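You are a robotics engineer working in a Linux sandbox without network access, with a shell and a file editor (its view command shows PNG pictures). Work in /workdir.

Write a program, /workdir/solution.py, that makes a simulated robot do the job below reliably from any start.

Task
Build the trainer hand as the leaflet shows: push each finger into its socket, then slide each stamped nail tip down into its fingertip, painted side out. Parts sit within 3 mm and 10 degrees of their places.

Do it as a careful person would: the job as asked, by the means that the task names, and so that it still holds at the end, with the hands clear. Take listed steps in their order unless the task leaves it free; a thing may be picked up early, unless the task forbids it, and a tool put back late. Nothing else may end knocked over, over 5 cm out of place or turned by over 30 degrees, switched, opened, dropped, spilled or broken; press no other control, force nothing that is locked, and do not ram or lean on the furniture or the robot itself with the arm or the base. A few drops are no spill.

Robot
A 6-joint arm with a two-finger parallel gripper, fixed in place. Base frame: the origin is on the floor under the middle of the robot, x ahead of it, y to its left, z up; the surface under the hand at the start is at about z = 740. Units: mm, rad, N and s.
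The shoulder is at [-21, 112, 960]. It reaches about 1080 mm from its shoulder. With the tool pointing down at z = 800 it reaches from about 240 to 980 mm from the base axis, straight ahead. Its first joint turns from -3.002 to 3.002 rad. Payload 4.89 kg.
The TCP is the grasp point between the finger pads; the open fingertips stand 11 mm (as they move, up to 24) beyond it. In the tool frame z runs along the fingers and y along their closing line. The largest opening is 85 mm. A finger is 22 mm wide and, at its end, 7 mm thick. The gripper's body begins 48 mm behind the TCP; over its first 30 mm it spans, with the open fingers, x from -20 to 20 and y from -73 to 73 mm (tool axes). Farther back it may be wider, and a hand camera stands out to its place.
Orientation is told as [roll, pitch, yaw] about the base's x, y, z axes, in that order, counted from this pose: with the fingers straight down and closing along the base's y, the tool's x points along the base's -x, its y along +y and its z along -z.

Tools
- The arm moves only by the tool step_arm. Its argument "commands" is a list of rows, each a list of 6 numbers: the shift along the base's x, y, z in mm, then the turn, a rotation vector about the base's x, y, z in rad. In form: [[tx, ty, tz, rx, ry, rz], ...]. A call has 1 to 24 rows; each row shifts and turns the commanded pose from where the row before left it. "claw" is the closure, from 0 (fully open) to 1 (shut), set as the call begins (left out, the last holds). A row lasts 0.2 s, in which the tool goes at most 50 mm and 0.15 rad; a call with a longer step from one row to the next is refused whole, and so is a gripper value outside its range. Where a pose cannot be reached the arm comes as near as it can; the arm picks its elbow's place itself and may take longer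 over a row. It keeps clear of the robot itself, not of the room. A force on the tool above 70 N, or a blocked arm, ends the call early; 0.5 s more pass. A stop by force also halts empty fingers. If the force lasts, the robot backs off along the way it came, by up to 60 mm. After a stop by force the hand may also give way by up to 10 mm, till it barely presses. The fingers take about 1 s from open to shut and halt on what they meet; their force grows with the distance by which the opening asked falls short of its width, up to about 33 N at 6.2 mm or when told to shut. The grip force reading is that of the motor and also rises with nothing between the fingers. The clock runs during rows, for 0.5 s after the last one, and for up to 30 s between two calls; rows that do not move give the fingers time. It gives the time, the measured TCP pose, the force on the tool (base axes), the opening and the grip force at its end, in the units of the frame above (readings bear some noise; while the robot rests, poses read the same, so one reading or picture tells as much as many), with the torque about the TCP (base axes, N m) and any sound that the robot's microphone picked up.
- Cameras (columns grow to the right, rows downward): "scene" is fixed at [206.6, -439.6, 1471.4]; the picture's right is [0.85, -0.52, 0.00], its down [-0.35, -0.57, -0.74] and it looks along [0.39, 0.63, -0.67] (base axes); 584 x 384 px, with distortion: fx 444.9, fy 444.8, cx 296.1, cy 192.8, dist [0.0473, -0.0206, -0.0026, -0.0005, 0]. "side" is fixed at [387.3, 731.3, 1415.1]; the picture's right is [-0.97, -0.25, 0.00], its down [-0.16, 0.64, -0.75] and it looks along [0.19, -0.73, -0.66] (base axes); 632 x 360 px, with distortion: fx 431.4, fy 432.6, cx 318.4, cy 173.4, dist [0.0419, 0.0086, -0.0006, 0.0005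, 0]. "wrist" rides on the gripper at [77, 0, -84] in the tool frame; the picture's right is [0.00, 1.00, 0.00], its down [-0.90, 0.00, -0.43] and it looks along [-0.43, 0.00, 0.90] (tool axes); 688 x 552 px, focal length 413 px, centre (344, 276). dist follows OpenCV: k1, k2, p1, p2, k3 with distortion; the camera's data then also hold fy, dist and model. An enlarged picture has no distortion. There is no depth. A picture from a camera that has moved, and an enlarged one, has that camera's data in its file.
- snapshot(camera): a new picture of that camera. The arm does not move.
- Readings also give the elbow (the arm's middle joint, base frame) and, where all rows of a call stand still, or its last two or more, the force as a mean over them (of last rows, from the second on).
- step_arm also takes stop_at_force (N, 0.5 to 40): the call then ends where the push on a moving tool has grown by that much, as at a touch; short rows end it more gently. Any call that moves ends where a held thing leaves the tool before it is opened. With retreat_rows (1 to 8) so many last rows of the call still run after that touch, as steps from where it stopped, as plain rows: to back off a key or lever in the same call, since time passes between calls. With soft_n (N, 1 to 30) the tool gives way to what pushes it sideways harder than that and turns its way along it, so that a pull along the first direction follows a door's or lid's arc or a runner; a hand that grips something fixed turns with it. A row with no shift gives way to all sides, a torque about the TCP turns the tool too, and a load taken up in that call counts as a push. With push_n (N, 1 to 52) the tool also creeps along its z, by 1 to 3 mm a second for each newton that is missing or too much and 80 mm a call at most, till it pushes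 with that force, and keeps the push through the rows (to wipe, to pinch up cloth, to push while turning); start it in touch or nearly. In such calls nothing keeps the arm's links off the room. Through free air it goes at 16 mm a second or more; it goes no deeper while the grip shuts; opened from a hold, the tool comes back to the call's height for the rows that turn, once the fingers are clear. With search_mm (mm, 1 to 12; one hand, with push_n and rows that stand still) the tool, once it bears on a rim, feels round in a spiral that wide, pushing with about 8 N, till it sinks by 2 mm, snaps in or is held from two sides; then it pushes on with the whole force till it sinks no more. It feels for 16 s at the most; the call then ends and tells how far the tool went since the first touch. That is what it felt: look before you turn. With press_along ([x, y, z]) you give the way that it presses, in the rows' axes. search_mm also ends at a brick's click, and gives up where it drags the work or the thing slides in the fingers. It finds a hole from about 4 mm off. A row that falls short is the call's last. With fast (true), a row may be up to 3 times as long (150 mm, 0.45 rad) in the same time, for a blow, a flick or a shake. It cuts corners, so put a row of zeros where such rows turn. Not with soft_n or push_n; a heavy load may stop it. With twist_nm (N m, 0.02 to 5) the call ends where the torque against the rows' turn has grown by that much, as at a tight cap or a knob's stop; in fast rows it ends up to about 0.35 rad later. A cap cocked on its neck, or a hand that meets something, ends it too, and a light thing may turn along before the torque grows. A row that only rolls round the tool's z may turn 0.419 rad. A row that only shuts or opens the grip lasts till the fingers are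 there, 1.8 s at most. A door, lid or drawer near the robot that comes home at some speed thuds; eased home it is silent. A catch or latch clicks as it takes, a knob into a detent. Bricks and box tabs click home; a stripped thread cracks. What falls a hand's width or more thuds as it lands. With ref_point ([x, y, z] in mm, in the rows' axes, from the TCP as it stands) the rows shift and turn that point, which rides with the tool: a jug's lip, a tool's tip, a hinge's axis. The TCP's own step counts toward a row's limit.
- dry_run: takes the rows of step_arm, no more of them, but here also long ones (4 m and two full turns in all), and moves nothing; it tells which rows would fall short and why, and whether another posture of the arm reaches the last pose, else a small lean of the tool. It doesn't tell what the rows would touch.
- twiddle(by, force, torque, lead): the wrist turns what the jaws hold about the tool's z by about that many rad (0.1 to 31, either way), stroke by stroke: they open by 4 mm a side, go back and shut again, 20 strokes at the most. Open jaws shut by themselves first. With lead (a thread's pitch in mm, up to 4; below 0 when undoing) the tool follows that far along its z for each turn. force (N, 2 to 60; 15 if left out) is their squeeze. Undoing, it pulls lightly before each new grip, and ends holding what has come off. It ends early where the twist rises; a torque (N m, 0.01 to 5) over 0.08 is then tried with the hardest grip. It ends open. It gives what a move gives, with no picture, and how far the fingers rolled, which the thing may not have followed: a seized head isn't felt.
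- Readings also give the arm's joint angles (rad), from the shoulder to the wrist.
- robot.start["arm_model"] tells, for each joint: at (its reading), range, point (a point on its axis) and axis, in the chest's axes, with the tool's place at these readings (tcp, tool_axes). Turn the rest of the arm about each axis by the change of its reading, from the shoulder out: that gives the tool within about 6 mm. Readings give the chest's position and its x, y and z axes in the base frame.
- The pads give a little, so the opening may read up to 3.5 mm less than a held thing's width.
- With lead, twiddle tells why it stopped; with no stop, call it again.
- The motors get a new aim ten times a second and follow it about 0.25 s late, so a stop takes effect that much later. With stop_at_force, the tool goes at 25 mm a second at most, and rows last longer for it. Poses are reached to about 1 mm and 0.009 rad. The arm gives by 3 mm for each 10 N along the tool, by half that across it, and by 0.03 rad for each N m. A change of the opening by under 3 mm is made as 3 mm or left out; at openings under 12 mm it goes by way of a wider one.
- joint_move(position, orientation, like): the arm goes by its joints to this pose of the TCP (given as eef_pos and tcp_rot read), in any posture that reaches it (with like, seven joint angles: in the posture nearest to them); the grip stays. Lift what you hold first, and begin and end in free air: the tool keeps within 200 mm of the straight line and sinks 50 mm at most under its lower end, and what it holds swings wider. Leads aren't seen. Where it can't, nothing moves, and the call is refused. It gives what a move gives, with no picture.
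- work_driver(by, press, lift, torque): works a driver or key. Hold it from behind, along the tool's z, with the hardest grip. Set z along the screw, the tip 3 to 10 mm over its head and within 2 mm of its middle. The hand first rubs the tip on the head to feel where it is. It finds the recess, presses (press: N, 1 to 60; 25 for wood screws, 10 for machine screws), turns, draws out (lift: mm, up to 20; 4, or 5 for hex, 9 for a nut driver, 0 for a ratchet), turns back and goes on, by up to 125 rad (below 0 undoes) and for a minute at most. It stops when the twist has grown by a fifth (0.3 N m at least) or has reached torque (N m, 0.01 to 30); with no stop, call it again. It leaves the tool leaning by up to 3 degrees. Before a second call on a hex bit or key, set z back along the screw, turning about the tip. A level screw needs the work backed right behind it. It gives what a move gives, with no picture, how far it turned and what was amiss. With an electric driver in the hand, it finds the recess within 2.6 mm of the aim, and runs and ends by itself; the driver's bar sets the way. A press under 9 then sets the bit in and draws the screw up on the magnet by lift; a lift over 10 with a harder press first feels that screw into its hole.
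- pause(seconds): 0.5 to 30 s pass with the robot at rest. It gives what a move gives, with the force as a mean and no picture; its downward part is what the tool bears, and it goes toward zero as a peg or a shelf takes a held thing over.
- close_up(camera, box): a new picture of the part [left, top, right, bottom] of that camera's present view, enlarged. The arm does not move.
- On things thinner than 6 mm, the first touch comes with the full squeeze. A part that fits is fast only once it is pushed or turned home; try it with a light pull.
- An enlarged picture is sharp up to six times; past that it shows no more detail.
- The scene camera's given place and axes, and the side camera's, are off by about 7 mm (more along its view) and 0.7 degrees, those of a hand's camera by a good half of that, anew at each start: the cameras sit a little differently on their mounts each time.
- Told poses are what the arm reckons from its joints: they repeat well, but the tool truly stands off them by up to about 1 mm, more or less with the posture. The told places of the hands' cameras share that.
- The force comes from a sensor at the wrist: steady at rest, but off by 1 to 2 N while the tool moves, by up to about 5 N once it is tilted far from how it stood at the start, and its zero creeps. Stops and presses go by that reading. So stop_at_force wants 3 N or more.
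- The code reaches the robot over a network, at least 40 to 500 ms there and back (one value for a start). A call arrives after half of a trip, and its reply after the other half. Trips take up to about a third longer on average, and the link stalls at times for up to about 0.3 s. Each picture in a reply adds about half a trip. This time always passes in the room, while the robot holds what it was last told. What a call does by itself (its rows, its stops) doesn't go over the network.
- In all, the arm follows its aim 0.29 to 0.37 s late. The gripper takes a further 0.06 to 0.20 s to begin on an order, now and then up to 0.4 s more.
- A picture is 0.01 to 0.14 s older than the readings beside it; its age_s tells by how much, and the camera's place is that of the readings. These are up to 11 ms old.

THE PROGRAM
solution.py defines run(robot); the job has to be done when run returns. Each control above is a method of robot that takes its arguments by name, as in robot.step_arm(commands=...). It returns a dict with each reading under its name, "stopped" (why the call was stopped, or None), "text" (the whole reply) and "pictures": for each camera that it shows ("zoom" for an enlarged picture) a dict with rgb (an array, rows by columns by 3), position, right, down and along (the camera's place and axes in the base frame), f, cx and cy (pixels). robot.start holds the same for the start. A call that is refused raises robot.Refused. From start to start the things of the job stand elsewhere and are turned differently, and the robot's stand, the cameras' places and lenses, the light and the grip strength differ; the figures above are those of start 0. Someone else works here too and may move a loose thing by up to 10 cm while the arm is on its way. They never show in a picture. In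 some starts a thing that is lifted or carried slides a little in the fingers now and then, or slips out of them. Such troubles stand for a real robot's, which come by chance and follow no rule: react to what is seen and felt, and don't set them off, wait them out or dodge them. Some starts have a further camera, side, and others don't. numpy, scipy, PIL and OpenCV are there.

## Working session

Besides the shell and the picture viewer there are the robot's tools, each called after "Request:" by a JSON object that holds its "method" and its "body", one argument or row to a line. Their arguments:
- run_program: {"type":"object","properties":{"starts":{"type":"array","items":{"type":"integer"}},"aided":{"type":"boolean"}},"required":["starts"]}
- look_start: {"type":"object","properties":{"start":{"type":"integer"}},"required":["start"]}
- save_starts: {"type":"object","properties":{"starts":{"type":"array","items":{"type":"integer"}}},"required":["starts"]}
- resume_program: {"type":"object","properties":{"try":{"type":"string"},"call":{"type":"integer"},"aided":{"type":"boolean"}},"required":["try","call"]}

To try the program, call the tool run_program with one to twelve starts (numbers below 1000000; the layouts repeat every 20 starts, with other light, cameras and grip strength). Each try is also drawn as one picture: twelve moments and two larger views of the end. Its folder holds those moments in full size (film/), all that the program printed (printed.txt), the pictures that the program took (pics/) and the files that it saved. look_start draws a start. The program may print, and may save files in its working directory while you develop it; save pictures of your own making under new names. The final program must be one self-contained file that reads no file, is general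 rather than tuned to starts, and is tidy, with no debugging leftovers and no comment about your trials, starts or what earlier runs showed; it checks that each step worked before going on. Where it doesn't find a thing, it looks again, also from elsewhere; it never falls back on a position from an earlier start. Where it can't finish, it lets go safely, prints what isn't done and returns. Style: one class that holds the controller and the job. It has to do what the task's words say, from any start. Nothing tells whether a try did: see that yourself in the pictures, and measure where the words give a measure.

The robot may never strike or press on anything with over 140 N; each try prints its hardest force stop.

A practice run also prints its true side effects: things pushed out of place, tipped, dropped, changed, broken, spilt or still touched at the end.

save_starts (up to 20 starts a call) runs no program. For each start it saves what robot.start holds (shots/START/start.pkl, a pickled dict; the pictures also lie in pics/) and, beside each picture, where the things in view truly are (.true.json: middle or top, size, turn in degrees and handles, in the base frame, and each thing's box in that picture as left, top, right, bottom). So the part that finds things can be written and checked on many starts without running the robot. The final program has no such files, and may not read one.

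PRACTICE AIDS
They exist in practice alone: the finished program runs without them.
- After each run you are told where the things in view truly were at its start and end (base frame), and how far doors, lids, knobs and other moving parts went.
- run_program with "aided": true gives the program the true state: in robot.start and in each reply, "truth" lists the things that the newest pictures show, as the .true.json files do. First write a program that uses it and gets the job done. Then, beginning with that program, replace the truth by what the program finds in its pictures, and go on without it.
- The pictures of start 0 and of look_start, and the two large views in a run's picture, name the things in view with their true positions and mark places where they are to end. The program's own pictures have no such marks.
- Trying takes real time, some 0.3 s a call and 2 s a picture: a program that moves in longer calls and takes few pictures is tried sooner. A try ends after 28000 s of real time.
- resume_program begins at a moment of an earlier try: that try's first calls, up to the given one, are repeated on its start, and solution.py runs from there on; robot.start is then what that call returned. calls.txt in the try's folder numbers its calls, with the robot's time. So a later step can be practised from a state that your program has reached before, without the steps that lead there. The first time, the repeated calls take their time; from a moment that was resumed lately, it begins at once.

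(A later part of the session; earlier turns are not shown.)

```bash
cd /workdir && sed -n 1,420p src/b_job.py
```

```text
def skin(view):
    return (view.red > .07) & (view.yellow > -.15) & (view.light > 22)


def odd_colour(view, height):
    """The pixels whose colour is unlike that of their surroundings, on a surface at about this height."""
    colour = np.clip(np.dstack([view.red, view.yellow, view.light / 500]) * 100 + 128, 0, 255).astype(np.uint8)
    size = min(201, int(36 * view.focal / (view.pose[2, 3] - height)) | 1)
    return (norm(colour - cv2.medianBlur(colour, size).astype(float), axis=2) > 7) & (view.light > 12)


def skin_at(view, shape, place):
    """Whether skin shows where an upright finger at this pose would have it."""
    body = covered(view, [(model([box((-5, -4), (-5, 5), (shape.top - 35, shape.top - 18))]), place)])
    return body.any() and skin(view)[body].mean() > .7


def paint_at(view, place, others=()):
    """The nail tip whose paint shows where a tip at this pose would have it, or None."""
    face = covered(view, [(model([box((-1.5, -1), (-3.5, 3.5), (26, 33))]), place)])
    face &= ~covered(view, [*others, *view.hand], 1)
    if face.sum() < 12:
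        return None
    red, yellow = np.median(view.red[face]), np.percentile(view.yellow[face], 70)
    if red > .2 and np.median(view.yellow[face]) < -.6:
        return SWIRL
    if red < -.17:
        return PENGUIN
    return SNOWFLAKE if -.36 < yellow < -.1 else None


# ---------------------------------------------------------------- the robot and its job

TABLE_HEIGHT = 740                      # roughly; the board's height is measured
FOCAL, PICTURE = 413, np.array([688, 552])
YAW_LIMIT, ARM_SKEW = 160, 12           # degrees; the wrist lies to the left of the arm's plane
OPENINGS, CLAWS = (0, 8.2, 17.2, 24.1, 38.3, 59.1, 77.2, 85.1), (1, .9, .8, .72, .55, .3, .1, 0)
WRIST, REACH = 242, 885                 # from the TCP back to the wrist, and from there to the shoulder
GAP = 11                                # how much wider than a part the jaws open
REST = [0] * 6
GOOD = .42                              # the least match of a model that is really there
TRIES = 6


class HandBuilder:
    """Drives the arm and builds the hand. A step that fails raises RuntimeError and is tried anew."""

    def __init__(self, robot):
        self.robot = robot
        self.shoulder = np.add(robot.start['chest position'], robot.start['arm_model']['point'][0])
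        self.correction = np.eye(4)     # the wrist camera's true pose in its told one
        self.calibrated = False
        self.bias, self.pictures = np.zeros(3), 0   # the camera's told place less the arm's reading
        self.tint = np.zeros(2)         # the table's redness and yellowness
        self.board = self.palm = None
        self.furniture = []             # (model, pose) of table and leaflet
        self.loose = []                 # parts that are yet to be fitted
        self.seated = {}                # (place, is a nail tip) -> (model, pose on the palm)
        self.held = None                # a part, with its pose in the tool frame as `grip`
        self.note(robot.start)

    # ------------------------------------------------------------ moving

    def note(self, reply):
        self.reply, self.opening = reply, reply['opening']
        self.tool = pose(Rotation.from_euler('xyz', reply['tcp_rot']).as_matrix(), reply['eef_pos'] + self.bias) @ HOME

    def step(self, rows, **options):
        """Runs rows of step_arm and tells why they were stopped, if so."""
        for first in range(0, len(rows), 24):
            self.note(self.robot.step_arm(commands=np.array(rows[first:first + 24], float).tolist(), **options))
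            if self.reply['stopped']:
                break
        stopped, part = self.reply['stopped'], self.held
        if part and (self.opening < part.width / 2 or 'left the tool' in str(stopped)):
            self.held = None
            raise RuntimeError(f'the {part.shape.name} slipped out of the jaws')
        return stopped

    @staticmethod
    def path(poses, stride=45, swing=8):
        """Poses at short steps through the given ones. The yaw never goes by way of 180 degrees."""
        result = [poses[0]]
        for ends in zip(poses, poses[1:]):
            start, end = (np.r_[p[:3, 3], Rotation.from_matrix((p @ HOME)[:3, :3]).as_euler('ZYX', degrees=True)]
                          for p in ends)
            count = int(np.ceil(max(norm((end - start)[:3]) / stride, norm((end - start)[3:]) / swing)))
            result += [shift(*at[:3]) @ turn('ZYX', *at[3:]) @ HOME for at in np.linspace(start, end, count + 1)[1:]]
        return result

    def within_reach(self, tool):
        """The pose, drawn towards the robot as far as the arm's length asks."""
        wrist = apply(tool, (0, 0, -WRIST)) - self.shoulder
        share = np.sqrt(max(0, REACH ** 2 - wrist[2] ** 2)) / norm(wrist[:2])
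        return shift(*wrist[:2] * min(0, share - 1)) @ tool

    def rows(self, targets, stride=45, swing=8):
        poses = [self.tool, *map(self.within_reach, self.path([self.tool, *targets], stride, swing)[1:])]
        return [np.r_[b[:3, 3] - a[:3, 3], untwist(b @ inv(a))[3:]] for a, b in zip(poses, poses[1:])]

    def move(self, *targets, opening=None):
        """Goes straight through the poses and comes to rest."""
        options = {} if opening is None else {'claw': float(np.interp(opening, OPENINGS, CLAWS))}
        stopped = self.step(self.rows(targets) + [REST] * 2, **options)
        miss = untwist(inv(targets[-1]) @ self.tool)
        if norm(miss[:3]) > 5 or norm(miss[3:]) > .05:
            raise RuntimeError(f'the arm did not get there ({stopped})')

    def ease(self, target):
        """Goes slowly to the pose, and back again if it meets something."""
        start = self.tool
        if self.step(self.rows([target], 20) + [REST] * 2, stop_at_force=9):
            self.move(start)
            raise RuntimeError('something is in the way')

    def set_jaws(self, opening):
        self.step([REST], claw=float(np.interp(opening, OPENINGS, CLAWS)))
        self.step([REST])

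    def feel(self, way, strides, force):
        """Advances along `way` by these steps until the force rises. Tells whether it did."""
        return bool(self.step([np.r_[np.multiply(way, stride), 0, 0, 0] for stride in strides], stop_at_force=force))

    def things(self, without=None):
        """All that is known to stand about, as (model, pose) pairs."""
        things = self.furniture + [(part.shape, part.pose) for part in self.loose if part is not without]
        if self.board is not None:
            things.append((BOARD, self.board))
        return things + self.hand()

    def hand(self):
        return [] if self.palm is None else [(PALM, self.palm), *carried(self.palm, self.seated.values())]

    def load(self):
        return [(self.held.shape, self.held.grip)] if self.held else []

    def room(self, tool, opening, things, load=()):
        """The gap that the gripper would have at this pose."""
        return clearance(carried(tool, [*gripper(round(opening)), (CAMERA, np.eye(4)), *load]), things)

    def route(self, target, opening):
        """Up as far as needed, across, and down to the target."""
        things = self.things()
        for lift in range(0, 400, 30):
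            height = max(self.tool[2, 3], target[2, 3]) + lift
            above = [shift(z=height - end[2, 3]) @ end for end in (self.tool, target)]
            across = [self.within_reach(at) for at in self.path(above, 30, 15)]
            if all(self.room(at, opening, things, self.load()) > 14 for at in across):
                return [*above, target]
        raise RuntimeError('there is no clear way')

    def travel(self, target, opening=None, gently=True):
        """Goes clear of everything to the target. The jaws take the new opening on the way."""
        up, above, _ = self.route(target, max(self.opening, opening or 0))
        if opening is not None and opening > self.opening + 3 and self.room(self.tool, opening, self.things()) < 10:
            self.move(self.within_reach(up))
        if gently and above[2, 3] > target[2, 3] + 5:
            self.move(up, self.within_reach(above), opening=opening)
            self.ease(target)
        else:
            self.move(up, above, target, opening=opening)

    def reachable(self, *targets):
        if not all(np.allclose(self.within_reach(target), target) for target in targets):
            return False
        above = shift(z=max(0, targets[0][2, 3] + 150 - self.tool[2, 3])) @ self.tool
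        rows = self.rows([above, shift(z=150) @ targets[0], *targets], 1000, 45)
        try:
            return 'row' not in str(self.robot.dry_run(commands=np.array(rows).tolist()).get('would fall short'))
        except self.robot.Refused:
            return False

    # ------------------------------------------------------------ seeing

    def picture(self, points=None, margin=0):
        """A wrist picture, enlarged about the points if there are any."""
        if points is None:
            picture = self.robot.snapshot(camera='wrist')['pictures']['wrist']
        else:
            seen = apply(inv(self.tool @ MOUNT @ self.correction), np.reshape(points, (-1, 3)))
            pixels = seen[:, :2] / seen[:, 2:] * FOCAL + PICTURE / 2
            size = np.ptp(pixels, axis=0) + 2 * margin * FOCAL / seen[:, 2].min()
            half = PICTURE / 2 * np.clip((size / PICTURE).max(), 1 / 6, 1)
            middle = np.clip((pixels.min(0) + pixels.max(0)) / 2, half, PICTURE - half)
            picture = self.robot.close_up(camera='wrist', box=[*(middle - half).tolist(), *(middle + half).tolist()])
            picture = picture['pictures']['zoom']
        view = make_view(picture, self.correction, self.opening, self.tint)
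        self.pictures += 1
        self.bias = self.bias + (view.tool[:3, 3] - self.tool[:3, 3]) / self.pictures
        self.tool = view.tool
        return view

    def look(self, target, back, up, half=None, yaw=0, aside=0):
        """Looks down at the target from so far back, up and to the left of it; from higher if that is safer."""
        things = self.things()
        for rise in range(0, 400, 25):
            eye = shift(*target) @ turn('z', yaw) @ shift(-back, aside, up + rise)
            tool = self.within_reach(eye @ HOME @ shift(*-MOUNT[:3, 3]))
            if self.room(tool, 85, things, self.load()) > 18:
                break
        self.travel(tool, None if self.held else 85, gently=False)
        if half is None:
            return self.picture()
        return self.picture(apply(shift(*target) @ turn('z', yaw), [(0, -half, 0), (0, half, 0)]))

    def board_yaw(self):
        return heading(self.board[:, 0])

    def board_in(self, view, height):
        """The largest blue patch as a level pose, and whether that is the whole board."""
        clear = ~covered(view, view.hand, 6)
        patches = blobs(clear & (view.yellow < np.median(view.yellow[clear]) - .3) & (view.light > 25))
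        if not patches or len(patches[0]) < 2000:
            return None, False
        pixels = np.vstack([patch for patch in patches if len(patch) > len(patches[0]) / 6])
        guess, width, length = rectangle(on_plane(view, pixels, height))
        if abs(length - 2 * BOARD_HALF[1]) > 90 or abs(width - 2 * BOARD_HALF[0]) > 40:
            return guess, False
        if not self.calibrated:
            height = view.pose[2, 3] - (view.pose[2, 3] - height) * 2 * BOARD_HALF[1] / length
            guess = rectangle(on_plane(view, pixels, height))[0]
        found = fit_pose([view], BOARD, guess, (3, 3, 0 if self.calibrated else 4, 0, 0, .01), (12, 5, 3))
        return found.pose, found.match > GOOD

    def find_board(self):
        """Finds the blue board and returns a picture of all of it."""
        spots = [] if self.board is None else [self.board[:2, 3]]
        height = self.board[2, 3] if self.calibrated else TABLE_HEIGHT + BOARD_THICKNESS
        self.move(self.within_reach(shift(z=max(0, height + 380 - self.tool[2, 3])) @ self.tool))
        for spot in spots + [(620, 50), (620, 350), (620, -300), (820, 0), (420, 0)]:
            for _ in range(3):
                view = self.look((*spot, height), 100, 490)
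                if not self.calibrated:
                    self.aim_by_pads(view)
                board, whole = self.board_in(view, height)
                if board is None:
                    break
                if whole and norm(board[:2, 3] - spot) < 40:
                    self.board = board
                    return view
                spot = board[:2, 3]
        raise RuntimeError('the board is not to be seen')

    def find_furniture(self, view):
        """Takes the table's tint, and finds the leaflet that leans behind the board."""
        table = self.board @ shift(z=-BOARD_THICKNESS)
        strip = covered(view, [(model([box((-160, -95), (-300, 300), (-1, 0))]), table)])
        tint = np.array([np.median(view.red[strip]), np.median(view.yellow[strip])])
        self.tint, view.red, view.yellow = self.tint + tint, view.red - tint[0], view.yellow - tint[1]
        self.furniture = [(model([box((-900, 900), (-1200, 1200), (-60, 0))]), table)]
        behind = covered(view, [(model([box((92, 290), (-450, 450), (-1, 0))]), table)]) & ~covered(view, view.hand, 3)
        patches = blobs(behind & (view.yellow < -.1), 7)
        if patches and len(patches[0]) > 1000:
            foot = on_plane(view, cv2.convexHull(patches[0].astype(np.int32)), table[2, 3])
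            up = table[:3, :3] @ (135, 0, 265)
            self.furniture.append((model([solid(np.vstack([foot, foot + up, foot + up * (2, 2, 0)]))]), np.eye(4)))

    def find_palm(self, view):
        """Finds the palm by its black base, in a picture from high above."""
        height = self.board[2, 3]
        clear = ~covered(view, view.hand + self.furniture[1:], 5)
        dark = clear & (view.light < .5 * np.median(view.light)) & (abs(view.red) < .12) & (view.yellow > -.5)
        for patch in blobs(dark)[:3]:
            mask = np.zeros(dark.shape, np.uint8)
            mask[patch[:, 1], patch[:, 0]] = 1
            outline = on_plane(view, np.argwhere(mask > cv2.erode(mask, None))[:, ::-1], height + 12)
            found = best(fit_pose([view], PALM, shift(z=height) @ base_along(outline) @ turn('z', yaw) @ shift(y=-5),
                                  (4, 4, 0 if self.calibrated else 2, 0, 0, .04), (12, 5, 2.5), riders=self.seated.values())
                         for yaw in (0, 180))
            if found.match > GOOD - .1:
                self.palm = found.pose
                return
        raise RuntimeError('the palm is not to be seen')

    def aim_by_pads(self, view):
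        """Finds roughly how the camera sits on its mount, from where the pads show."""
        def fit(along):
            guess = inv(MOUNT) @ shift(z=along) @ MOUNT
            found = fit_edges([(view, JAW, [])] * 2,
                              lambda values: [inv(MOUNT @ guess @ twist(values)) @ jaw for jaw in jaw_poses(view.opening)],
                              [3.5] * 3 + [.005] * 3, (11, 4, 1.5, .8))
            found.pose = guess @ twist(found.values)
            return found

        self.correction = best(fit(along) for along in range(-15, 16, 3)).pose
        view.pose = view.told @ self.correction

    def aim_camera(self, pad_views, palm_views):
        """Finds just how the camera sits on its mount, from the pads and from the palm seen from several sides."""
        jaws = [(view, jaw) for view in pad_views for jaw in jaw_poses(view.opening)]
        items = [(view, JAW, []) for view, _ in jaws] + [(view, PALM, carried(inv(view.pose), view.hand))
                                                         for view in palm_views]

        def palm(values):
            return self.palm @ twist([*values[6:9], 0, 0, values[9]])

        def placing(values):
            correction = self.correction @ twist(values[:6])
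            return ([inv(MOUNT @ correction) @ jaw for _, jaw in jaws]
                    + [inv(view.told @ correction) @ palm(values) for view in palm_views])

        for reaches in [(6, 3, 1.5), (2, 1, .5, .5)]:
            found = fit_edges(items, placing, [1] * 3 + [.005] * 3 + [1, 1, 1, .01], reaches)
            self.palm, self.correction = palm(found.values), self.correction @ twist(found.values[:6])
        for view in [*pad_views, *palm_views]:
            view.pose = view.told @ self.correction
        if found.match < GOOD + .15:
            raise RuntimeError('the wrist camera cannot be calibrated')

    def look_at_hand(self):
        return self.look(apply(self.palm, (0, 12, 115)), 130, 250, 105, heading(self.palm[:, 0]))

    def calibrate(self, overview):
        """Looks at the palm from three sides, to calibrate the camera and to measure the board's height."""
        top, yaw = apply(self.palm, (0, 10, 60)), self.board_yaw()
        views = [self.look(top, 45, 240, 105, yaw + side) for side in (-90, 90)] + [self.look_at_hand()]
        self.palm = fit_pose(views, PALM, self.palm, (3, 3, 3, 0, 0, .02), (12, 5, 3)).pose
        self.set_jaws(20)
        pads = self.picture(apply(self.tool, list(product((-11, 11), (-17, 17), (-14, 23)))), 3)
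        self.aim_camera([overview, pads], views)
        self.board = fit_pose([overview, *views], BOARD, self.board, (2, 2, 2, 0, 0, .004), (8, 3, 1), self.hand()).pose
        self.calibrated = True
        return views[-1]

    def measure_palm(self):
        view = self.look_at_hand()
        found = fit_pose([view], PALM, self.palm, (2, 2, .3, 0, 0, .02), (8, 3, 1.5, .8),
                         carried(view.tool, self.load()), riders=self.seated.values())
        if found.match < GOOD:
            raise RuntimeError('the palm does not look as it should')
        self.palm = found.pose
        return view

    def check_hand(self, view):
        """Notes which parts sit in their places. One that stands proud counts as loose."""
        known, self.seated = self.seated, {}
        for place, shape in JOB:
            key = place, shape.nail
            if shape.nail and (place, False) not in self.seated:
                continue
            seat = self.palm @ known[key][1] if key in known else self.seat_of(place, shape)
            others = [(PALM, self.palm), *carried(view.tool, self.load()),
                      *carried(self.palm, [thing for other, thing in {**known, **self.seated}.items() if other != key])]
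            found = best(fit_pose([view], shape, shift(z=rise) @ seat, (.3, .5, 1.5, 0, 0, .04), (4, 1.5, .8), others)
                         for rise in (0, 5, 10))
            shows = paint_at(view, found.pose) is shape if shape.nail else skin_at(view, shape, found.pose)
            if shows and found.match > GOOD:
                if found.pose[2, 3] - self.seat_of(place, shape)[2, 3] < 2:
                    self.seated[key] = shape, inv(self.palm) @ seat
                else:
                    self.loose.append(Record(shape=shape, pose=found.pose, upright=True))

    def missing(self, kinds):
        """Those of these kinds of which a part is neither fitted nor found."""
        found = [part.shape for part in self.loose] + [shape for shape, _ in (*self.seated.values(), *self.load())]
        return [kind for kind in kinds if sum(shape is kind for shape in found) < sum(shape is kind for _, shape in JOB)]

    def standing_finger(self, views, hole, shapes):
        """The finger that stands in this hole of the rack, with its pose, or None."""
        foot, others = self.board @ shift(*hole[:2]), self.things()
        if not skin_at(views[0], THUMB, foot):
            return None

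        def fit(shape, yaw):
            return fit_pose(views, shape, foot @ turn('z', yaw), (.8, .8, .8, 0, 0, .17), (3, 1.2), others)

        shape = best(fit(shape, yaw) for shape in shapes for yaw in (-30, 30, 90, 180)).shape
        found = best(fit(shape, yaw) for yaw in range(0, 360, 24))
        found = fit_pose(views, shape, found.pose, (.5, .5, .5, 0, 0, .08), (1.5, .8), others)
        return Record(shape=shape, pose=found.pose, upright=True) if found.match > GOOD else None

    def survey_fingers(self):
        middle, yaw = apply(self.board, (-20, 200, 55)), self.board_yaw()
        views = [self.look(middle, 150, 250, 125, yaw), self.look(middle, 30, 260, 125, yaw)]
        for hole in HOLES:
            part = self.missing(FINGERS) and self.standing_finger(views, hole, self.missing(FINGERS))
            if part:
                self.loose.append(part)

    def survey_nails(self):
        view = self.look(apply(self.board, (-22, -195, 20)), 190, 210, 110, self.board_yaw())
        for x, y, _ in SLOTS:
            place = self.board @ shift(x, y)
            found = fit_pose([view], SWIRL, place, (.3, .6, .3, 0, .03, 0), (2.5, 1), self.things())
            shape = paint_at(view, found.pose)
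            if shape and found.match > GOOD - .1:
                self.loose.append(Record(shape=shape, pose=place, upright=True))

    def support_under(self, point):
        """The height of the level surface at this spot: table, board, rack or the palm's base."""
        heights = [self.board[2, 3] - BOARD_THICKNESS]
        for body, place in [(body, self.board) for body in BOARD.solids] + [(PALM.solids[0], self.palm)]:
            top = body.corners[:, 2].max()
            if (body.planes @ (*apply(inv(place), point)[:2], top - 1, 1)).max() < 0:
                heights.append(place[2, 3] + top)
        return max(heights)

    def stray_patches(self, view, nail, others):
        """The points of each patch that may be a lying nail tip, or finger, and that nothing known accounts for."""
        height = self.board[2, 3] + (0 if nail else 8)
        hiding = standing_out(others, self.board[2, 3] + 20) + view.hand
        mask = (odd_colour(view, height) if nail else skin(view)) & ~covered(view, hiding, 2)
        least, most = ((7, 18), (24, 46)) if nail else ((9, 15), (45, 115))
        patches = [on_plane(view, patch, height) for patch in blobs(mask, 5, 20)]
        return [patch for patch in patches if (np.less(least, rectangle(patch)[1:]) & np.less(rectangle(patch)[1:], most)).all()
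                and (abs(apply(inv(self.board), patch.mean(0))[:2]) < np.add(BOARD_HALF, 220)).all()]

    def lying_part(self, near, shapes, others):
        """Looks closely at a part of one of these shapes that lies near a point. Returns it, or None."""
        nail, yaw = shapes[0].nail, self.board_yaw()
        behind = apply(inv(self.board), near)[0] > 0
        views = [self.look(near, -10 if behind else 25, 230, 60 if nail else 85, yaw)]
        patches = [patch for patch in self.stray_patches(views[0], nail, others) if norm(patch.mean(0) - near) < 45]
        if not patches:
            return None
        axis = rectangle(patches[0])[0] @ turn('z', 90)
        middle = axis[:3, 3]
        aside = 90 * np.sign(apply(inv(self.palm), middle)[1])
```

```bash
cd /workdir && sed -n 420,830p src/b_job.py
```

```text
        aside = 90 * np.sign(apply(inv(self.palm), middle)[1])
        views.append(self.look(middle, -10 if behind else 80, 220, 45 if nail else 70, yaw, aside))
        floors = {self.support_under(middle + (x, y, 0)) for x, y in polygon(14 if nail else 30, 8)}
        stances = [(floor, 0) for floor in floors]
        if len(floors) > 1:
            stances += [((min(floors) + max(floors)) / 2, slope) for slope in (-28, -14, 14, 28)]

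        def fit(shape, guess, spread, reaches):
            return fit_pose(views, shape, guess, spread, reaches, others, (0, 0, shape.top / 2))

        found = best(fit(shape, shift(z=floor + shape.half[0] - middle[2]) @ axis @ turn('ZYZ', way, 90 + slope, roll)
                         @ shift(z=-shape.waist), (2.5, 2.5, 4, .09, .09, 0), (12, 4, 1.5, .8))
                     for shape, (floor, slope), way, roll in product(
                         shapes[:1] if nail else shapes, stances, (0, 180), [0] if nail else (0, 90, 180, 270)))
        if nail:
            paint = paint_at(views[0], found.pose, others)
            found.shape, found.pose = paint or found.shape, found.pose @ turn('z', 0 if paint else 180)
        found = fit(found.shape, found.pose, (1, 1, 1, .03, .03, 0 if nail else .1), (3, 1.5, .8))
        if found.match > GOOD + .05 and found.shape in shapes:
            return Record(shape=found.shape, pose=found.pose, upright=False)
        return None

    def survey_strays(self, overview):
        """Searches the table, from one place after another, for the parts that are not in their racks."""
        for eye in [None, (-30, 200), (-30, -150), (-220, 0), (90, -60), (90, 160), (-100, 420), (-100, -380)]:
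            if not self.missing(FINGERS + NAILS):
                return
            view = self.look(apply(self.board, (*eye, 0)), 0, 400, yaw=self.board_yaw()) if eye else overview
            for kinds in (FINGERS, NAILS):
                for patch in self.stray_patches(view, kinds is NAILS, self.things())[:3]:
                    part = self.missing(kinds) and self.lying_part(patch.mean(0), self.missing(kinds), self.things())
                    if part:
                        self.loose.append(part)

    def survey_hand(self):
        """Finds the board and the palm afresh, and returns the overview. Loose parts go with the board."""
        before = self.board
        overview = self.find_board()
        self.find_furniture(overview)
        for part in self.loose:
            part.pose = self.board @ inv(before) @ part.pose
        self.find_palm(overview)
        self.check_hand(self.measure_palm() if self.calibrated else self.calibrate(overview))
        return overview

    def survey_parts(self, overview):
        """Finds the parts that are not fitted yet."""
        if self.missing(NAILS):
            self.survey_nails()
        if self.missing(FINGERS):
            self.survey_fingers()
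        self.survey_strays(overview)

    # ------------------------------------------------------------ taking and placing

    def grasp(self, part, tool, width):
        """Moves the open jaws in along their length, shuts them on the part and checks its width."""
        way = tool[:3, 2]
        self.move(shift(*way * -((tool[:3, 3] - self.tool[:3, 3]) @ way)) @ tool)
        distance = (tool[:3, 3] - self.tool[:3, 3]) @ way
        count = int(np.ceil(distance / 4))
        if self.feel(way, [distance / count] * count, 5) and (tool[:3, 3] - self.tool[:3, 3]) @ way > 3.5:
            self.move(shift(*way * -distance) @ self.tool)
            raise RuntimeError(f'the jaws met something on their way to the {part.shape.name}')
        self.set_jaws(0)
        self.loose = [other for other in self.loose if other is not part]
        if abs(self.opening - width) > min(4, .45 * width):
            self.set_jaws(min(85, max(self.opening, width) + 10))
            self.move(shift(*way * -distance) @ self.tool)
            raise RuntimeError(f'the jaws missed the {part.shape.name}')
        actual, part.grip = inv(self.tool) @ part.pose, inv(tool) @ part.pose
        part.grip[[0, 2], 3] = actual[[0, 2], 3]
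        part.width, part.down, part.setbacks, self.held = self.opening, -tool[2, :3], 0, part

    def check_grip(self, view):
        """Measures how the part sits between the pads, where it may have sunk or turned."""
        part, pads = self.held, shift(z=fingertip(self.opening) - 8)
        item, eye = [(view, part.shape, carried(inv(view.pose), view.hand))], inv(view.pose) @ view.tool

        def fit(sunk, angle, spread, reaches):
            def grip(values):
                return shift(*sunk * part.down) @ pads @ twist(values) @ turn('y', angle) @ inv(pads) @ part.grip

            found = fit_edges(item, lambda values: [eye @ grip(values)], spread, reaches)
            found.grip, found.worth = grip(found.values), found.match - abs(sunk) / 500 - abs(angle) / 300
            return found

        found = fit(0, 0, (.5, .1, .5, .003, .01, .01), (2, 1, .6))
        slid = max((fit(sunk, angle, (1, .1, 1.5, .003, .04, .01), (6, 2.5, 1, .6))
                    for sunk, angle in product(range(0, 16, 3), range(-40, 41, 8))), key=lambda fit: fit.worth)
        found = slid if slid.worth > found.match + .1 else found
        if found.match < GOOD - .05:
            raise RuntimeError(f'the {part.shape.name} does not sit in the jaws as it should')
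        part.grip = found.grip

    def insert(self, seat, depth):
        """Lowers the held part into a hole of this depth, and pushes it home. Tells whether it got there."""
        part, down = self.held, (0, 0, -1)
        home = seat @ inv(part.grip)

        def off_seat():
            return (self.tool @ part.grip)[:3, 3] - seat[:3, 3]

        if self.room(shift(z=4) @ home, self.opening + GAP, self.things()) < -1:
            return False
        self.ease(shift(z=depth + 11) @ home)
        for count, height in enumerate((7, 4, 2), 1):
            error = off_seat()
            self.step([np.r_[-error[:2] / count, depth + height - error[2], 0, 0, 0], REST])
        fine = .7 if part.shape.nail else 1.8
        for aside in [(0, 0), (fine, 0), (-fine, 0), (0, 2.2), (0, -2.2)]:
            if any(aside):
                self.step([np.r_[seat[:3, :3] @ (*aside, depth + 2) - off_seat(), 0, 0, 0], REST])
            self.feel(down, [1] * 6 + [2] * 5 + [.7] * 9, 6)
            if off_seat()[2] < depth - 5:
                break
            self.step([[0, 0, depth + 3 - off_seat()[2], 0, 0, 0]])
        else:
            return False
        for force in (8, 12):
            self.feel(down, [.6] * int(min(24, max(0, off_seat()[2]) / .6 + 12)), force)
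            if off_seat()[2] < 1:
                break
        return True

    def release(self, gap=GAP):
        """Opens the jaws a little, draws them off the part, and returns it."""
        part, self.held = self.held, None
        part.pose = self.tool @ part.grip
        self.set_jaws(min(85, self.opening + gap))
        self.move(self.tool @ shift(z=-part.shape.held_length - 15))
        return part

    def within_limit(self, *tools):
        """Whether the last joint, which makes up for the turn of the first, stays off its ends."""
        return all(abs(heading(apply(tool, (0, 0, -WRIST)) - self.shoulder) - ARM_SKEW - wrap(heading(tool[:, 1]) - 90))
                   < YAW_LIMIT for tool in tools)

    def grasp_from_above(self, shape, place, seat, things):
        """The best grasp of an upright part: the tool's pose in the part's frame, its room both where the
        part is and at its seat, and its worth. The camera is best on the outer side, where no taller
        finger hides the seat.
        """
        width = 2 * shape.half[0]
        outer = -90 if apply(inv(self.palm), seat[:3, 3])[1] > 25 else 90
        choices = []
        for side, offset in product((outer, -outer), (0, 2, 4, -2, -4)):
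            tool = shift(z=shape.top - shape.held_length + fingertip(width)) @ turn('z', side) @ HOME @ shift(offset)
            room = min(self.room(at @ tool, width + GAP, things) if self.within_limit(at @ tool) else -10
                       for at in (place, seat))
            choices.append(Record(tool=tool, room=room, worth=min(room, 3.5) - (side != outer) - abs(offset) / 10))
        return max(choices, key=lambda choice: choice.worth)

    def take_upright(self, part, seat):
        shape = part.shape
        grasp = self.grasp_from_above(shape, part.pose, seat, self.things(part))
        if grasp.room < 1:
            raise RuntimeError(f'there is no room to take the {shape.name}')
        self.travel(shift(z=shape.held_length + 12) @ part.pose @ grasp.tool, 2 * shape.half[0] + GAP)
        view = self.picture(apply(part.pose, [(0, 0, shape.top), (0, 0, shape.top - 45)]), 14)
        spread = (.5, .7, .3, 0, .03, .02) if shape.nail else (.8, .8, .3, 0, 0, .06)
        found = fit_pose([view], shape, part.pose, spread, (3, 1.2, .6), self.things(part))
        if found.match < GOOD:
            raise RuntimeError(f'the {shape.name} is no longer where it was')
        lean = found.pose[:3, 2] * (shape.top - shape.held_length / 2)
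        part.pose = shift(*found.pose[:3, 3] + lean * (1, 1, 0)) @ turn('z', heading(found.pose[:, 0]))
        self.grasp(part, part.pose @ grasp.tool, 2 * shape.half[0])
        self.move(shift(z=shape.depth + 20) @ self.tool)

    def plan_rack(self, part, grip, width):
        """The best free hole for a part that is held so, and the part's pose in it; or None."""
        shape, things = part.shape, self.things(part)
        seat = self.seat_of(*next(step for step in self.undone() + JOB if step[1] is shape))
        choices = []
        for hole, yaw in product(SLOTS if shape.nail else HOLES, range(0, 360, 180 if shape.nail else 30)):
            place = self.board @ shift(*hole[:2]) @ turn('z', yaw)
            tool, taken = place @ inv(grip), [other.pose[:3, 3] for other in self.loose if other is not part]
            if (all(norm(foot - place[:3, 3]) > 10 for foot in taken) and self.within_limit(tool)
                    and clearance([(shape, shift(z=hole[2] + 1) @ place)], things) > 0):
                room = self.room(shift(z=4) @ tool, width + GAP, things)
                if room > 1:
                    worth = self.grasp_from_above(shape, place, seat, things).worth + 2 * tool[:3, 2] @ self.board[:3, 0]
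                    choices.append(Record(hole=hole, pose=place, worth=worth + min(room, 2) + room / 100))
        return max(choices, key=lambda choice: choice.worth, default=None)

    def rack(self, spot):
        """Stands the held part in a hole of its rack and lets go of it. Tells whether it went in."""
        part = self.held
        self.travel(shift(z=spot.hole[2] + 30) @ spot.pose @ inv(part.grip))
        view = self.picture([apply(self.board, spot.hole), apply(self.tool @ part.grip, (0, 0, part.shape.top))], 30)
        self.check_grip(view)
        others = [thing for thing in self.things() if thing[0] is not BOARD] + carried(self.tool, self.load())
        found = fit_pose([view], BOARD, self.board, (.7, .7, .3, 0, 0, 0), (3, 1.2), others)
        if found.match < GOOD:
            raise RuntimeError('the board is no longer where it was')
        if not self.insert(shift(*found.pose[:3, 3] - self.board[:3, 3]) @ spot.pose, spot.hole[2]):
            return False
        self.release()
        return True

    # ------------------------------------------------------------ standing a lying part up

    @staticmethod
    def axis_of(part):
        """A level frame at the middle of a lying part's body, with x towards its tip."""
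        return shift(*apply(part.pose, (0, 0, part.shape.waist))) @ turn('z', heading(part.pose[:, 2]))

    def lying_grasp(self, part, along, yaw, pitch, aside=0):
        """A grasp of a lying part: the tool's pose, the width between the jaws, and the room they have.

        The pads stay just off the floor for a finger, and touch it for a nail tip.
        """
        shape, axis = part.shape, self.axis_of(part)
        endwise = yaw % 180 == 90
        width = shape.top if endwise else 2 * np.interp(abs(part.pose[2, 0]), (0, 1), shape.half)
        tool = axis @ shift(along) @ turn('ZY', yaw, pitch) @ HOME @ shift(aside, 0, 3 - fingertip(width))
        floor = max(axis[2, 3] - shape.half[0] - 1, self.support_under(axis[:3, 3]))
        lowest = min(apply(tool @ jaw, JAW.solids[0].corners)[:, 2].min() for jaw in jaw_poses(width))
        tool = shift(z=floor + (-1.5 if shape.nail else 1.5) - lowest) @ tool
        things = standing_out(self.things(part), floor + 2)
        room = min(self.room(tool @ shift(z=-back), min(85, width + GAP), things) for back in (0, 20, 40))
        return Record(tool=tool, width=width, room=min(room, self.room(shift(z=40) @ tool, width, things)))

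    def slanted_grasp(self, part):
        """The grasp from which a quarter turn of the wrist stands the part up, if there is room for it."""
        grasp = self.lying_grasp(part, 0 if part.shape.nail else -5, 0, 45)
        if grasp.room > 6 and self.within_limit(grasp.tool) and self.reachable(grasp.tool):
            return grasp
        return None

    def take_lying(self, part, grasp):
        self.travel(grasp.tool @ shift(z=-40), min(85, grasp.width + GAP))
        view = self.picture(apply(part.pose, [(0, 0, 0), (0, 0, part.shape.top)]), 16)
        found = fit_pose([view], part.shape, part.pose, (.8, .8, .8, .02, .02, .03), (3, 1.2, .6), self.things(part),
                         (0, 0, part.shape.top / 2))
        if found.match < GOOD - .05:
            raise RuntimeError(f'the {part.shape.name} is no longer where it was')
        drift = (self.axis_of(found) - self.axis_of(part))[:3, 3] * (1, 1, 0)
        part.pose = shift(*drift) @ part.pose
        self.grasp(part, shift(*drift) @ grasp.tool, grasp.width)
        self.move(shift(z=45) @ self.tool)

    def plan_lay_out(self, part):
        """A grasp of a lying part, and the tool's pose for laying it down in front of the board."""
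        shape, axis, things = part.shape, self.axis_of(part), self.things(part)[1:]
        reach = shape.top - shape.waist - 10
        ways = list(product((0, reach, -reach), (0, 180), (0, 20, -20, 40, -40), [0]))
        if shape.top + GAP < 85:
            ways += product([shape.top / 2 - shape.waist], (90, -90), (0, 20, -20), (0, 5, -5))
        grasps = [(self.lying_grasp(part, *way), (abs(way[0]) + abs(way[2]) + abs(way[3])) / 15) for way in ways]
        grasps.sort(key=lambda pair: pair[1] - min(pair[0].room, 6))
        height = self.board[2, 3] - BOARD_THICKNESS + shape.half[0]
        for (grasp, _), y, yaw in product(grasps, (-150, 60, 200) if shape.nail else (200, 60, -150), (90, -90, 45, -45)):
            spot = shift(*apply(self.board, (-150, y, 0))[:2], height) @ turn('z', self.board_yaw() + yaw)
            laid, tool = Record(shape=shape, pose=spot @ inv(axis) @ part.pose), spot @ inv(axis) @ grasp.tool
            if (grasp.room > 1.5 and self.within_limit(grasp.tool, tool) and self.room(tool, 85, things) > 10
                    and self.reachable(grasp.tool, tool) and self.slanted_grasp(laid)):
                return grasp, tool
        raise RuntimeError(f'there is no room to take the {shape.name}')

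    def lay_out(self, part):
        """Lays a part down again where the slanted grasp has room."""
        grasp, tool = self.plan_lay_out(part)
        self.take_lying(part, grasp)
        self.travel(shift(z=25) @ tool)
        self.feel((0, 0, -1), [4] * 5 + [1] * 6, 5)
        self.loose.append(self.release())
        seen = self.lying_part(self.axis_of(part)[:3, 3], [part.shape], self.things(part))
        if not seen:
            raise RuntimeError(f'the {part.shape.name} is not where it was laid')
        part.pose = seen.pose

    def stand_up(self, part):
        """Stands a lying part in a free hole of its rack, from where it can be taken from above."""
        shape, grasp = part.shape, self.slanted_grasp(part)
        if not grasp:
            self.lay_out(part)
            grasp = self.slanted_grasp(part)
        spot = grasp and self.plan_rack(part, inv(grasp.tool) @ part.pose, grasp.width)
        if not spot:
            raise RuntimeError(f'there is no room to stand the {shape.name} up')
        self.take_lying(part, grasp)
        if not self.rack(spot):
            raise RuntimeError(f'the {shape.name} does not go into the rack')
        if shape.nail:
            part = Record(shape=shape, pose=spot.pose, upright=True)
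        else:
            middle, yaw = apply(spot.pose, (0, 0, shape.top / 2)), self.board_yaw()
            self.loose.append(part)
            views = [self.look(middle, 110, 200, 65, yaw), self.look(middle, 10, 220, 50, yaw)]
            self.loose.pop()
            part = self.standing_finger(views, spot.hole, [shape])
        if not part:
            raise RuntimeError(f'the {shape.name} does not stand in the rack')
        self.loose.append(part)
        return part

    # ------------------------------------------------------------ the job

    def seat_of(self, place, shape):
        """The pose of a part that is home in this place."""
        if not shape.nail:
            return self.palm @ shift(*SOCKETS[place]) @ shift(z=-PEG)
        finger, on_palm = self.seated.get((place, False)) or (KINDS[place], shift(*SOCKETS[place]) @ shift(z=-PEG))
        return self.palm @ on_palm @ shift(SLOT_WALL - NAIL_THICKNESS / 2 - .15, 0, finger.top - SLOT_DEPTH)

    def sight_seat(self, view, place, shape):
        """Measures the socket, or the fingertip, that is about to take the held part."""
        load = carried(self.tool, self.load())
        if not shape.nail:
            found = fit_pose([view], PALM, self.palm, (1, 1, .3, 0, 0, .008), (4, 1.5, .6), load,
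                             (0, 0, 100), self.seated.values())
            if found.match < GOOD:
                raise RuntimeError('the palm is no longer where it was')
            self.palm = found.pose
            return
        finger, on_palm = self.seated[place, False]
        others = load + carried(self.palm, [thing for key, thing in self.seated.items() if key != (place, False)])
        found = fit_pose([view], finger, self.palm @ on_palm, (.7, .7, .2, 0, 0, .03), (2.5, 1, .5, .4), others)
        if found.match < GOOD - .05:
            raise RuntimeError(f'the {place} finger is no longer where it was')
        self.seated[place, False] = finger, inv(self.palm) @ found.pose

    def fit_part(self, place, shape):
        """Takes a part of this shape, pushes it home in its place, and checks that it sits there."""
        seat = self.seat_of(place, shape)
        if not self.held:
            parts = [part for part in self.loose if part.shape is shape]
            if not parts:
                raise RuntimeError(f'no {shape.name} is to be seen')
            self.take_upright(parts[0] if parts[0].upright else self.stand_up(parts[0]), seat)
        part = self.held
        self.travel(shift(z=shape.depth + (25 if shape.nail else 35)) @ seat @ inv(part.grip))
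        view = self.picture([apply(seat, (0, 0, shape.depth)), apply(self.tool @ part.grip, (0, 0, shape.top))],
                            11 if shape.nail else 18)
        self.check_grip(view)
        self.sight_seat(view, place, shape)
        seat = self.seat_of(place, shape)
        if not self.insert(seat, shape.depth):
            raise RuntimeError(f'the {shape.name} does not go in')
        self.release()
        view = self.picture(apply(seat, [(0, 0, shape.depth), (0, 0, shape.top)]), 14)
        found = fit_pose([view], shape, seat, (.3, .2, 1.5, 0, .01, .04), (4, 1.5, .6), self.things())
        self.seated[place, shape.nail] = shape, inv(self.palm) @ seat
        if found.match < GOOD or abs(found.pose[2, 3] - seat[2, 3]) > 1.8:
            self.check_hand(self.look_at_hand())
        if (place, shape.nail) not in self.seated:
            raise RuntimeError(f'the {shape.name} does not sit in its place')

    def set_down(self):
        """Lays the held part down on a free spot in front of the board."""
        part, things = self.held, self.things()[1:]
        level_tool = turn('z', self.board_yaw()) @ HOME
        spots = [shift(*apply(self.board, (-150, y, 125))) @ level_tool for y in (60, -60, 180, -180)]
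        self.travel(max(spots, key=lambda spot: self.room(shift(z=-110) @ spot, 85, things)))
        self.feel((0, 0, -1), [4] * 36, 4)
        self.release(2 * GAP)

    def recover(self):
        """Finds everything afresh. A part that is held upright gets a second chance before it goes back."""
        part = self.held
        if part:
            self.survey_hand()
            part.setbacks += 1
            if part.upright and part.setbacks < 2:
                return
            spot = part.setbacks < 3 and self.plan_rack(part, part.grip, part.width)
            if not (spot and self.rack(spot)):
                self.set_down()
        self.loose = []
        self.survey_parts(self.survey_hand())

    def undone(self):
        return [(place, shape) for place, shape in JOB if (place, shape.nail) not in self.seated]

    def run(self):
        setbacks, surveyed, finished = Counter(), False, False
        while not finished and setbacks['survey'] < TRIES:
            step = 'survey'
            try:
                if not surveyed:
                    self.recover()
                    surveyed = True
                steps = [(place, shape) for place, shape in self.undone() if setbacks[place, shape.nail] < TRIES
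                         and (not shape.nail or (place, False) in self.seated)]
                if steps:
                    step = steps[0][0], steps[0][1].nail
                    self.fit_part(*steps[0])
                    continue
                fitted = len(self.seated)
                self.check_hand(self.look_at_hand())
                if len(self.seated) < fitted:
                    raise RuntimeError('a part has left its place')
                finished = True
            except (RuntimeError, self.robot.Refused) as trouble:
                print(f'Setback: {trouble}')
                setbacks[step] += 1
                surveyed = False
        if self.held:
            self.feel((0, 0, -1), [4] * 130, 4)
            self.set_jaws(min(85, self.opening + 20))
        self.step([[0, 0, 30, 0, 0, 0]] * 3)
        for place, shape in self.undone():
            print(f'Not done: the {shape.name} ({place})')


def run(robot):
    HandBuilder(robot).run()
```

```bash
cd /workdir && cat src/z_dev.py build.py dev.py replay.py lg.sh ed.py; ls w runs
```

```text
# ======== development only ========
import pickle as _pk, time as _t, sys as _sys
_log = open('log.txt', 'w'); _views = []; _t0 = _t.time(); _B = []
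np.set_printoptions(precision=2, suppress=True, linewidth=200)
def _say(*a): print(f'[{_B[0].reply["clock"]:.0f}]' if _B else '', *a, file=_log, flush=True)
_mv = make_view
def make_view(picture, correction, opening, tint=(0, 0)):
    v = _mv(picture, correction, opening, tint); v.id = len(_views); _views.append(v); v.rgb = picture['rgb']; v.marks = {}
    _pk.dump(dict(picture, opening=opening, m=untwist(correction), tint=tuple(tint), rgb=cv2.imencode('.png', picture['rgb'])[1]), open(f'v{v.id:03d}.pkl', 'wb'))
    _say('picture', v.id, _sys._getframe(2).f_code.co_name, v.tool[:3, 3])
    for old in _views[:-12]:
        if hasattr(old, 'lab') and old.id not in _keep: _flush(old); del old.lab, old.red, old.yellow, old.light, old.rgb
    return v
_keep = set()
def _flush(v):
    im = v.rgb[:, :, ::-1].copy()
    for uv, ok in v.marks.values():
        for a, b in uv: cv2.circle(im, (int(a * 16), int(b * 16)), 12, (0, 255, 0) if ok else (0, 0, 255), -1, cv2.LINE_AA, 4)
    cv2.imwrite(f'o{v.id:03d}.jpg', im)
_best = best
def best(fits):
    r = _best(fits); _say('   best', _sys._getframe(1).f_code.co_name, getattr(getattr(r, 'shape', 0), 'name', ''), r.pose[:3, 3], round(float(r.match), 2)); return r
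_fe = fit_edges
def fit_edges(items, placing, spread, reaches):
    r = _fe(items, placing, spread, reaches)
    f = _sys._getframe(1)
    while f.f_code.co_name in ('fit_pose', '<genexpr>', 'fit', 'best'):
        many = many or f.f_code.co_name == '<genexpr>' if 'many' in dir() else f.f_code.co_name == '<genexpr>'
        f = f.f_back
    who = f.f_code.co_name
    if 'many' in dir() and many: return r
    _say('   fit', who, getattr(items[0][1], 'name', ''), sorted({i[0].id for i in items}), r.values * np.where(np.array(spread) < .19, 57.3, 1) if who != 'check_grip' else r.values * [1, 1, 1, 57.3, 57.3, 57.3], round(float(r.match), 2), round(max(-999, float(r.support))))
    for k, ((v, sh, bl), M) in enumerate(zip(items, placing(r.values)) if who != 'check_grip' else []):
        P = edge_points(v, sh, M, bl)[0]
        v.marks[who, k, len(v.marks) if who.startswith(('stand', 'survey')) else 0] = project(v, apply(M, P))[::2], r.match > GOOD
    return r
def _wrap(name, after):
    old = getattr(HandBuilder, name)
    def new(self, *a, **k):
        r = old(self, *a, **k); after(self, r, *a, **k); return r
    setattr(HandBuilder, name, new)
_wrap('feel', lambda s, r, way, strides, force: _say('   feel', force, s.reply['stopped'], s.tool[:3, 3], s.reply['wrist_force'], s.opening, 'foot', (s.tool @ s.held.grip)[:3, 3] if s.held else ''))
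_wrap('grasp', lambda s, r, part, tool, width: _say('grasped', part.shape.name, s.opening, round(width, 1), (inv(tool) @ s.tool)[:3, 3]))
_wrap('insert', lambda s, r, seat, depth: _say('insert', r, seat[:3, 3], (s.tool @ s.held.grip)[:3, 3] - seat[:3, 3]))
_st = HandBuilder.note
def _note(s, reply):
    _st(s, reply)
    if reply.get('stopped') and 'changed by as much' not in reply['stopped']: _say('STOP', reply['stopped'][:90], s.tool[:3, 3], s.opening, reply['wrist_force'])
HandBuilder.note = _note
_cg = HandBuilder.check_grip
def _check(s, view):
    g = s.held.grip; _keep.discard(-1)
    try: _cg(s, view)
    finally:
        P = shift(z=fingertip(s.opening) - 8); d = untwist(inv(P) @ s.held.grip @ inv(g) @ P) * [1, 1, 1, 57.3, 57.3, 57.3]
        _say('   grip', 'SLID' if norm(d) > 2.5 else '', d)
        view.marks['grip'] = project(view, apply(inv(view.pose) @ view.tool @ s.held.grip, edge_points(view, s.held.shape, inv(view.pose) @ view.tool @ s.held.grip, carried(inv(view.pose), view.hand))[0]))[::2], True
HandBuilder.check_grip = _check
_wrap('find_board', lambda s, r: _keep.add(r.id))
_wrap('recover', lambda s, r: _say('survey', s.board[:3, 3], round(s.board_yaw(), 2), s.palm[:3, 3], round(heading(s.palm[:, 0]), 2), untwist(s.correction) * [1, 1, 1, 1e3, 1e3, 1e3], [(p.shape.name[:6], p.pose[:3, 3].round().tolist(), round(heading(p.pose[:, 0 if p.upright else 2]))) for p in s.loose]))
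_wrap('fit_part', lambda s, r, place, shape: _say('== DONE', place, shape.name))
_print = print
def print(*a, **k):
    _print(*a, **k)
    if 'file' not in k: _say('!!', *a)
def run(robot):
    b = HandBuilder(robot); _B.append(b)
    try: b.run()
    finally:
        for v in _views:
            if hasattr(v, 'rgb'): _flush(v)
        _print('clock', b.reply['clock'], 'real', round(_t.time() - _t0), 'cpu', round(_t.process_time()), 'pictures', len(_views))
import sys
s=open('/workdir/src/a_geo.py').read()+open('/workdir/src/b_job.py').read()
open('/workdir/w/clean.py','w').write(s)
if 'final' not in sys.argv: s+=open('/workdir/src/z_dev.py').read()
open('/workdir/solution.py','w').write(s); compile(s,'solution.py','exec')
import sys,pickle,time; sys.path.insert(0,'/workdir/src')
from a_geo import *
np.set_printoptions(precision=2,suppress=True,linewidth=170)
def ld(f,m=np.zeros(6),opening=None):
    p=pickle.load(open(f if f.endswith('.pkl') else f+'.pkl','rb')); v=make_view(p,twist(m),opening or p.get('opening',85.1)); v.rgb=p['rgb']; v.B=p.get('B'); return v
def show(v,things,others=(),hand=True,s=1):
    im=cv2.resize(v.rgb[:,:,::-1],None,fx=s,fy=s,interpolation=cv2.INTER_CUBIC).copy(); eye=inv(v.pose)
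    for sh,T in things:
        P,N,C,_=edge_points(v,sh,eye@T,carried(eye,list(others)+(v.hand if hand else [])))
        for (a,b),n in zip((project(v,apply(eye@T,P))+.5)*s-.5,N):
            cv2.line(im,(int(a*16),int(b*16)),(int((a+2*n[0])*16),int((b+2*n[1])*16)),(0,255,0),1,cv2.LINE_AA,4)
    return im
def sheet(ims,cols,out='/workdir/w/m.png',s=1):
    ims=[cv2.resize(i,None,fx=s,fy=s,interpolation=cv2.INTER_AREA) for i in ims]
    h=max(i.shape[0] for i in ims); w=max(i.shape[1] for i in ims); M=np.zeros((-(-len(ims)//cols)*h,cols*w,3),np.uint8)
    for k,i in enumerate(ims): M[k//cols*h:k//cols*h+i.shape[0],k%cols*w:k%cols*w+i.shape[1]]=i
    cv2.imwrite(out,M)
def resid(v,sh,M,blk=(),reach=.8):
    p,n,c,_=edge_points(v,sh,M,blk)
    if not len(p): return p,np.zeros(0),np.zeros(0),n
    s=apply(M,p); sc=v.focal/s[:,2]; st=np.maximum(reach*sc/16,.4)
    e,w=edge_evidence(v,project(v,s),n,c,st); pull=e**2*np.exp(-.5*(w/(reach*sc[:,None]))**2); b=pull.argmax(1); r=np.arange(len(p))
    return p,w[r,b]/sc,e[r,b],n
def lv(run,k):
    p=pickle.load(open(f'/workdir/runs/{run}/v{k:03d}.pkl','rb')); p['rgb']=cv2.imdecode(p['rgb'],1)
    v=make_view(p,twist(p['m']),p['opening'],p['tint']); v.rgb=p['rgb']; return v
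import sys,re; sys.path.insert(0,'/workdir'); sys.path.insert(0,'/workdir/w')
from clean import *
import pickle,glob,time,os
np.set_printoptions(precision=2,suppress=True,linewidth=190)
def pk(run,k):
    p=pickle.load(open(f'/workdir/runs/{run}/v{k:03d}.pkl','rb')); p['rgb']=cv2.imdecode(p['rgb'],1); return p
class R:
    Refused=KeyError; start=pickle.load(open('/workdir/shots/0/start.pkl','rb'))
class Replay(HandBuilder):
    def __init__(s,run): super().__init__(R()); s.run_=run; s.next=0; s.views=[]
    def get(s,k):
        p=pk(s.run_,k); v=make_view(p,s.correction,p['opening'],s.tint); v.rgb=p['rgb']; s.tool=v.tool; s.opening=p['opening']; s.views.append(v); return v
    def picture(s,*a,**k): s.next+=1; return s.get(s.next-1)
    look=picture
    def move(s,*a,**k): pass
    travel=set_jaws=ease=move
def logl(run): return open(f'/workdir/runs/{run}/log.txt').read().split('\n')
def begin(run):
    k=int(re.search(r'\[(\d+)\] \[',next(l for l in logl(run) if 'fit find_board' in l)[6:]).group(1))
    h=Replay(run); v=h.get(k); h.aim_by_pads(v); h.board,ok=h.board_in(v,748); h.find_furniture(v); h.find_palm(v); h.p0=h.palm; h.next=k+1
    h.check_hand(h.calibrate(v)); h.overview=v; return h
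#!/bin/bash
# lg.sh run_start from_time to_time
awk -v a=${2:-0} -v b=${3:-99999} '{t=substr($1,2)+0; if(t>=a&&t<=b)print}' runs/$1/log.txt | grep -v "survey_nails\|measure_palm\|fit standing_finger" | sed 's/the force on the tool changed by as much as was asked; the commanded pose now lies on the row.s line, as far along as the tool got/F/' | cut -c1-${4:-200}
def sub(f,*pairs):
    p='/workdir/src/'+f; s=open(p).read()
    for a,b in zip(pairs[::2],pairs[1::2]):
        assert s.count(a)==1,(s.count(a),a); s=s.replace(a,b)
    open(p,'w').write(s)
def between(f,a,b,new):
    p='/workdir/src/'+f; s=open(p).read(); i=s.index(a); j=s.index(b,i+1) if b else len(s); open(p,'w').write(s[:i]+new+s[j:])
runs:
002_start1
003_start3
004_start3
005_start3
006_start3
007_start3
008_start3
009_start3
010_start3
011_start11
011_start15
011_start17
011_start3
011_start6
011_start7
012_start3
013_start3
013_start6
014_start3
014_start6
015_start20
015_start21
015_start22
015_start24
015_start25
015_start27
015_start28
015_start29
015_start30
015_start31

w:
MOUNT.npy
all_scene0.png
all_scene1.png
all_wrist0.png
all_wrist1.png
cal1.py
cal2.py
cal3.npy
cal3.py
cal6.pkl
cal6b.pkl
clean.py
f_li.png
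f_lo.png
f_me.png
f_th.png
fin1.py
grip.py
m.png
m2.png
mount3.npy
pad1.py
plan.py
plan2.py
rect.py
sol_014.py
t1.py
t2.py
t3.py
t4.py
t5.py
t6.py
```

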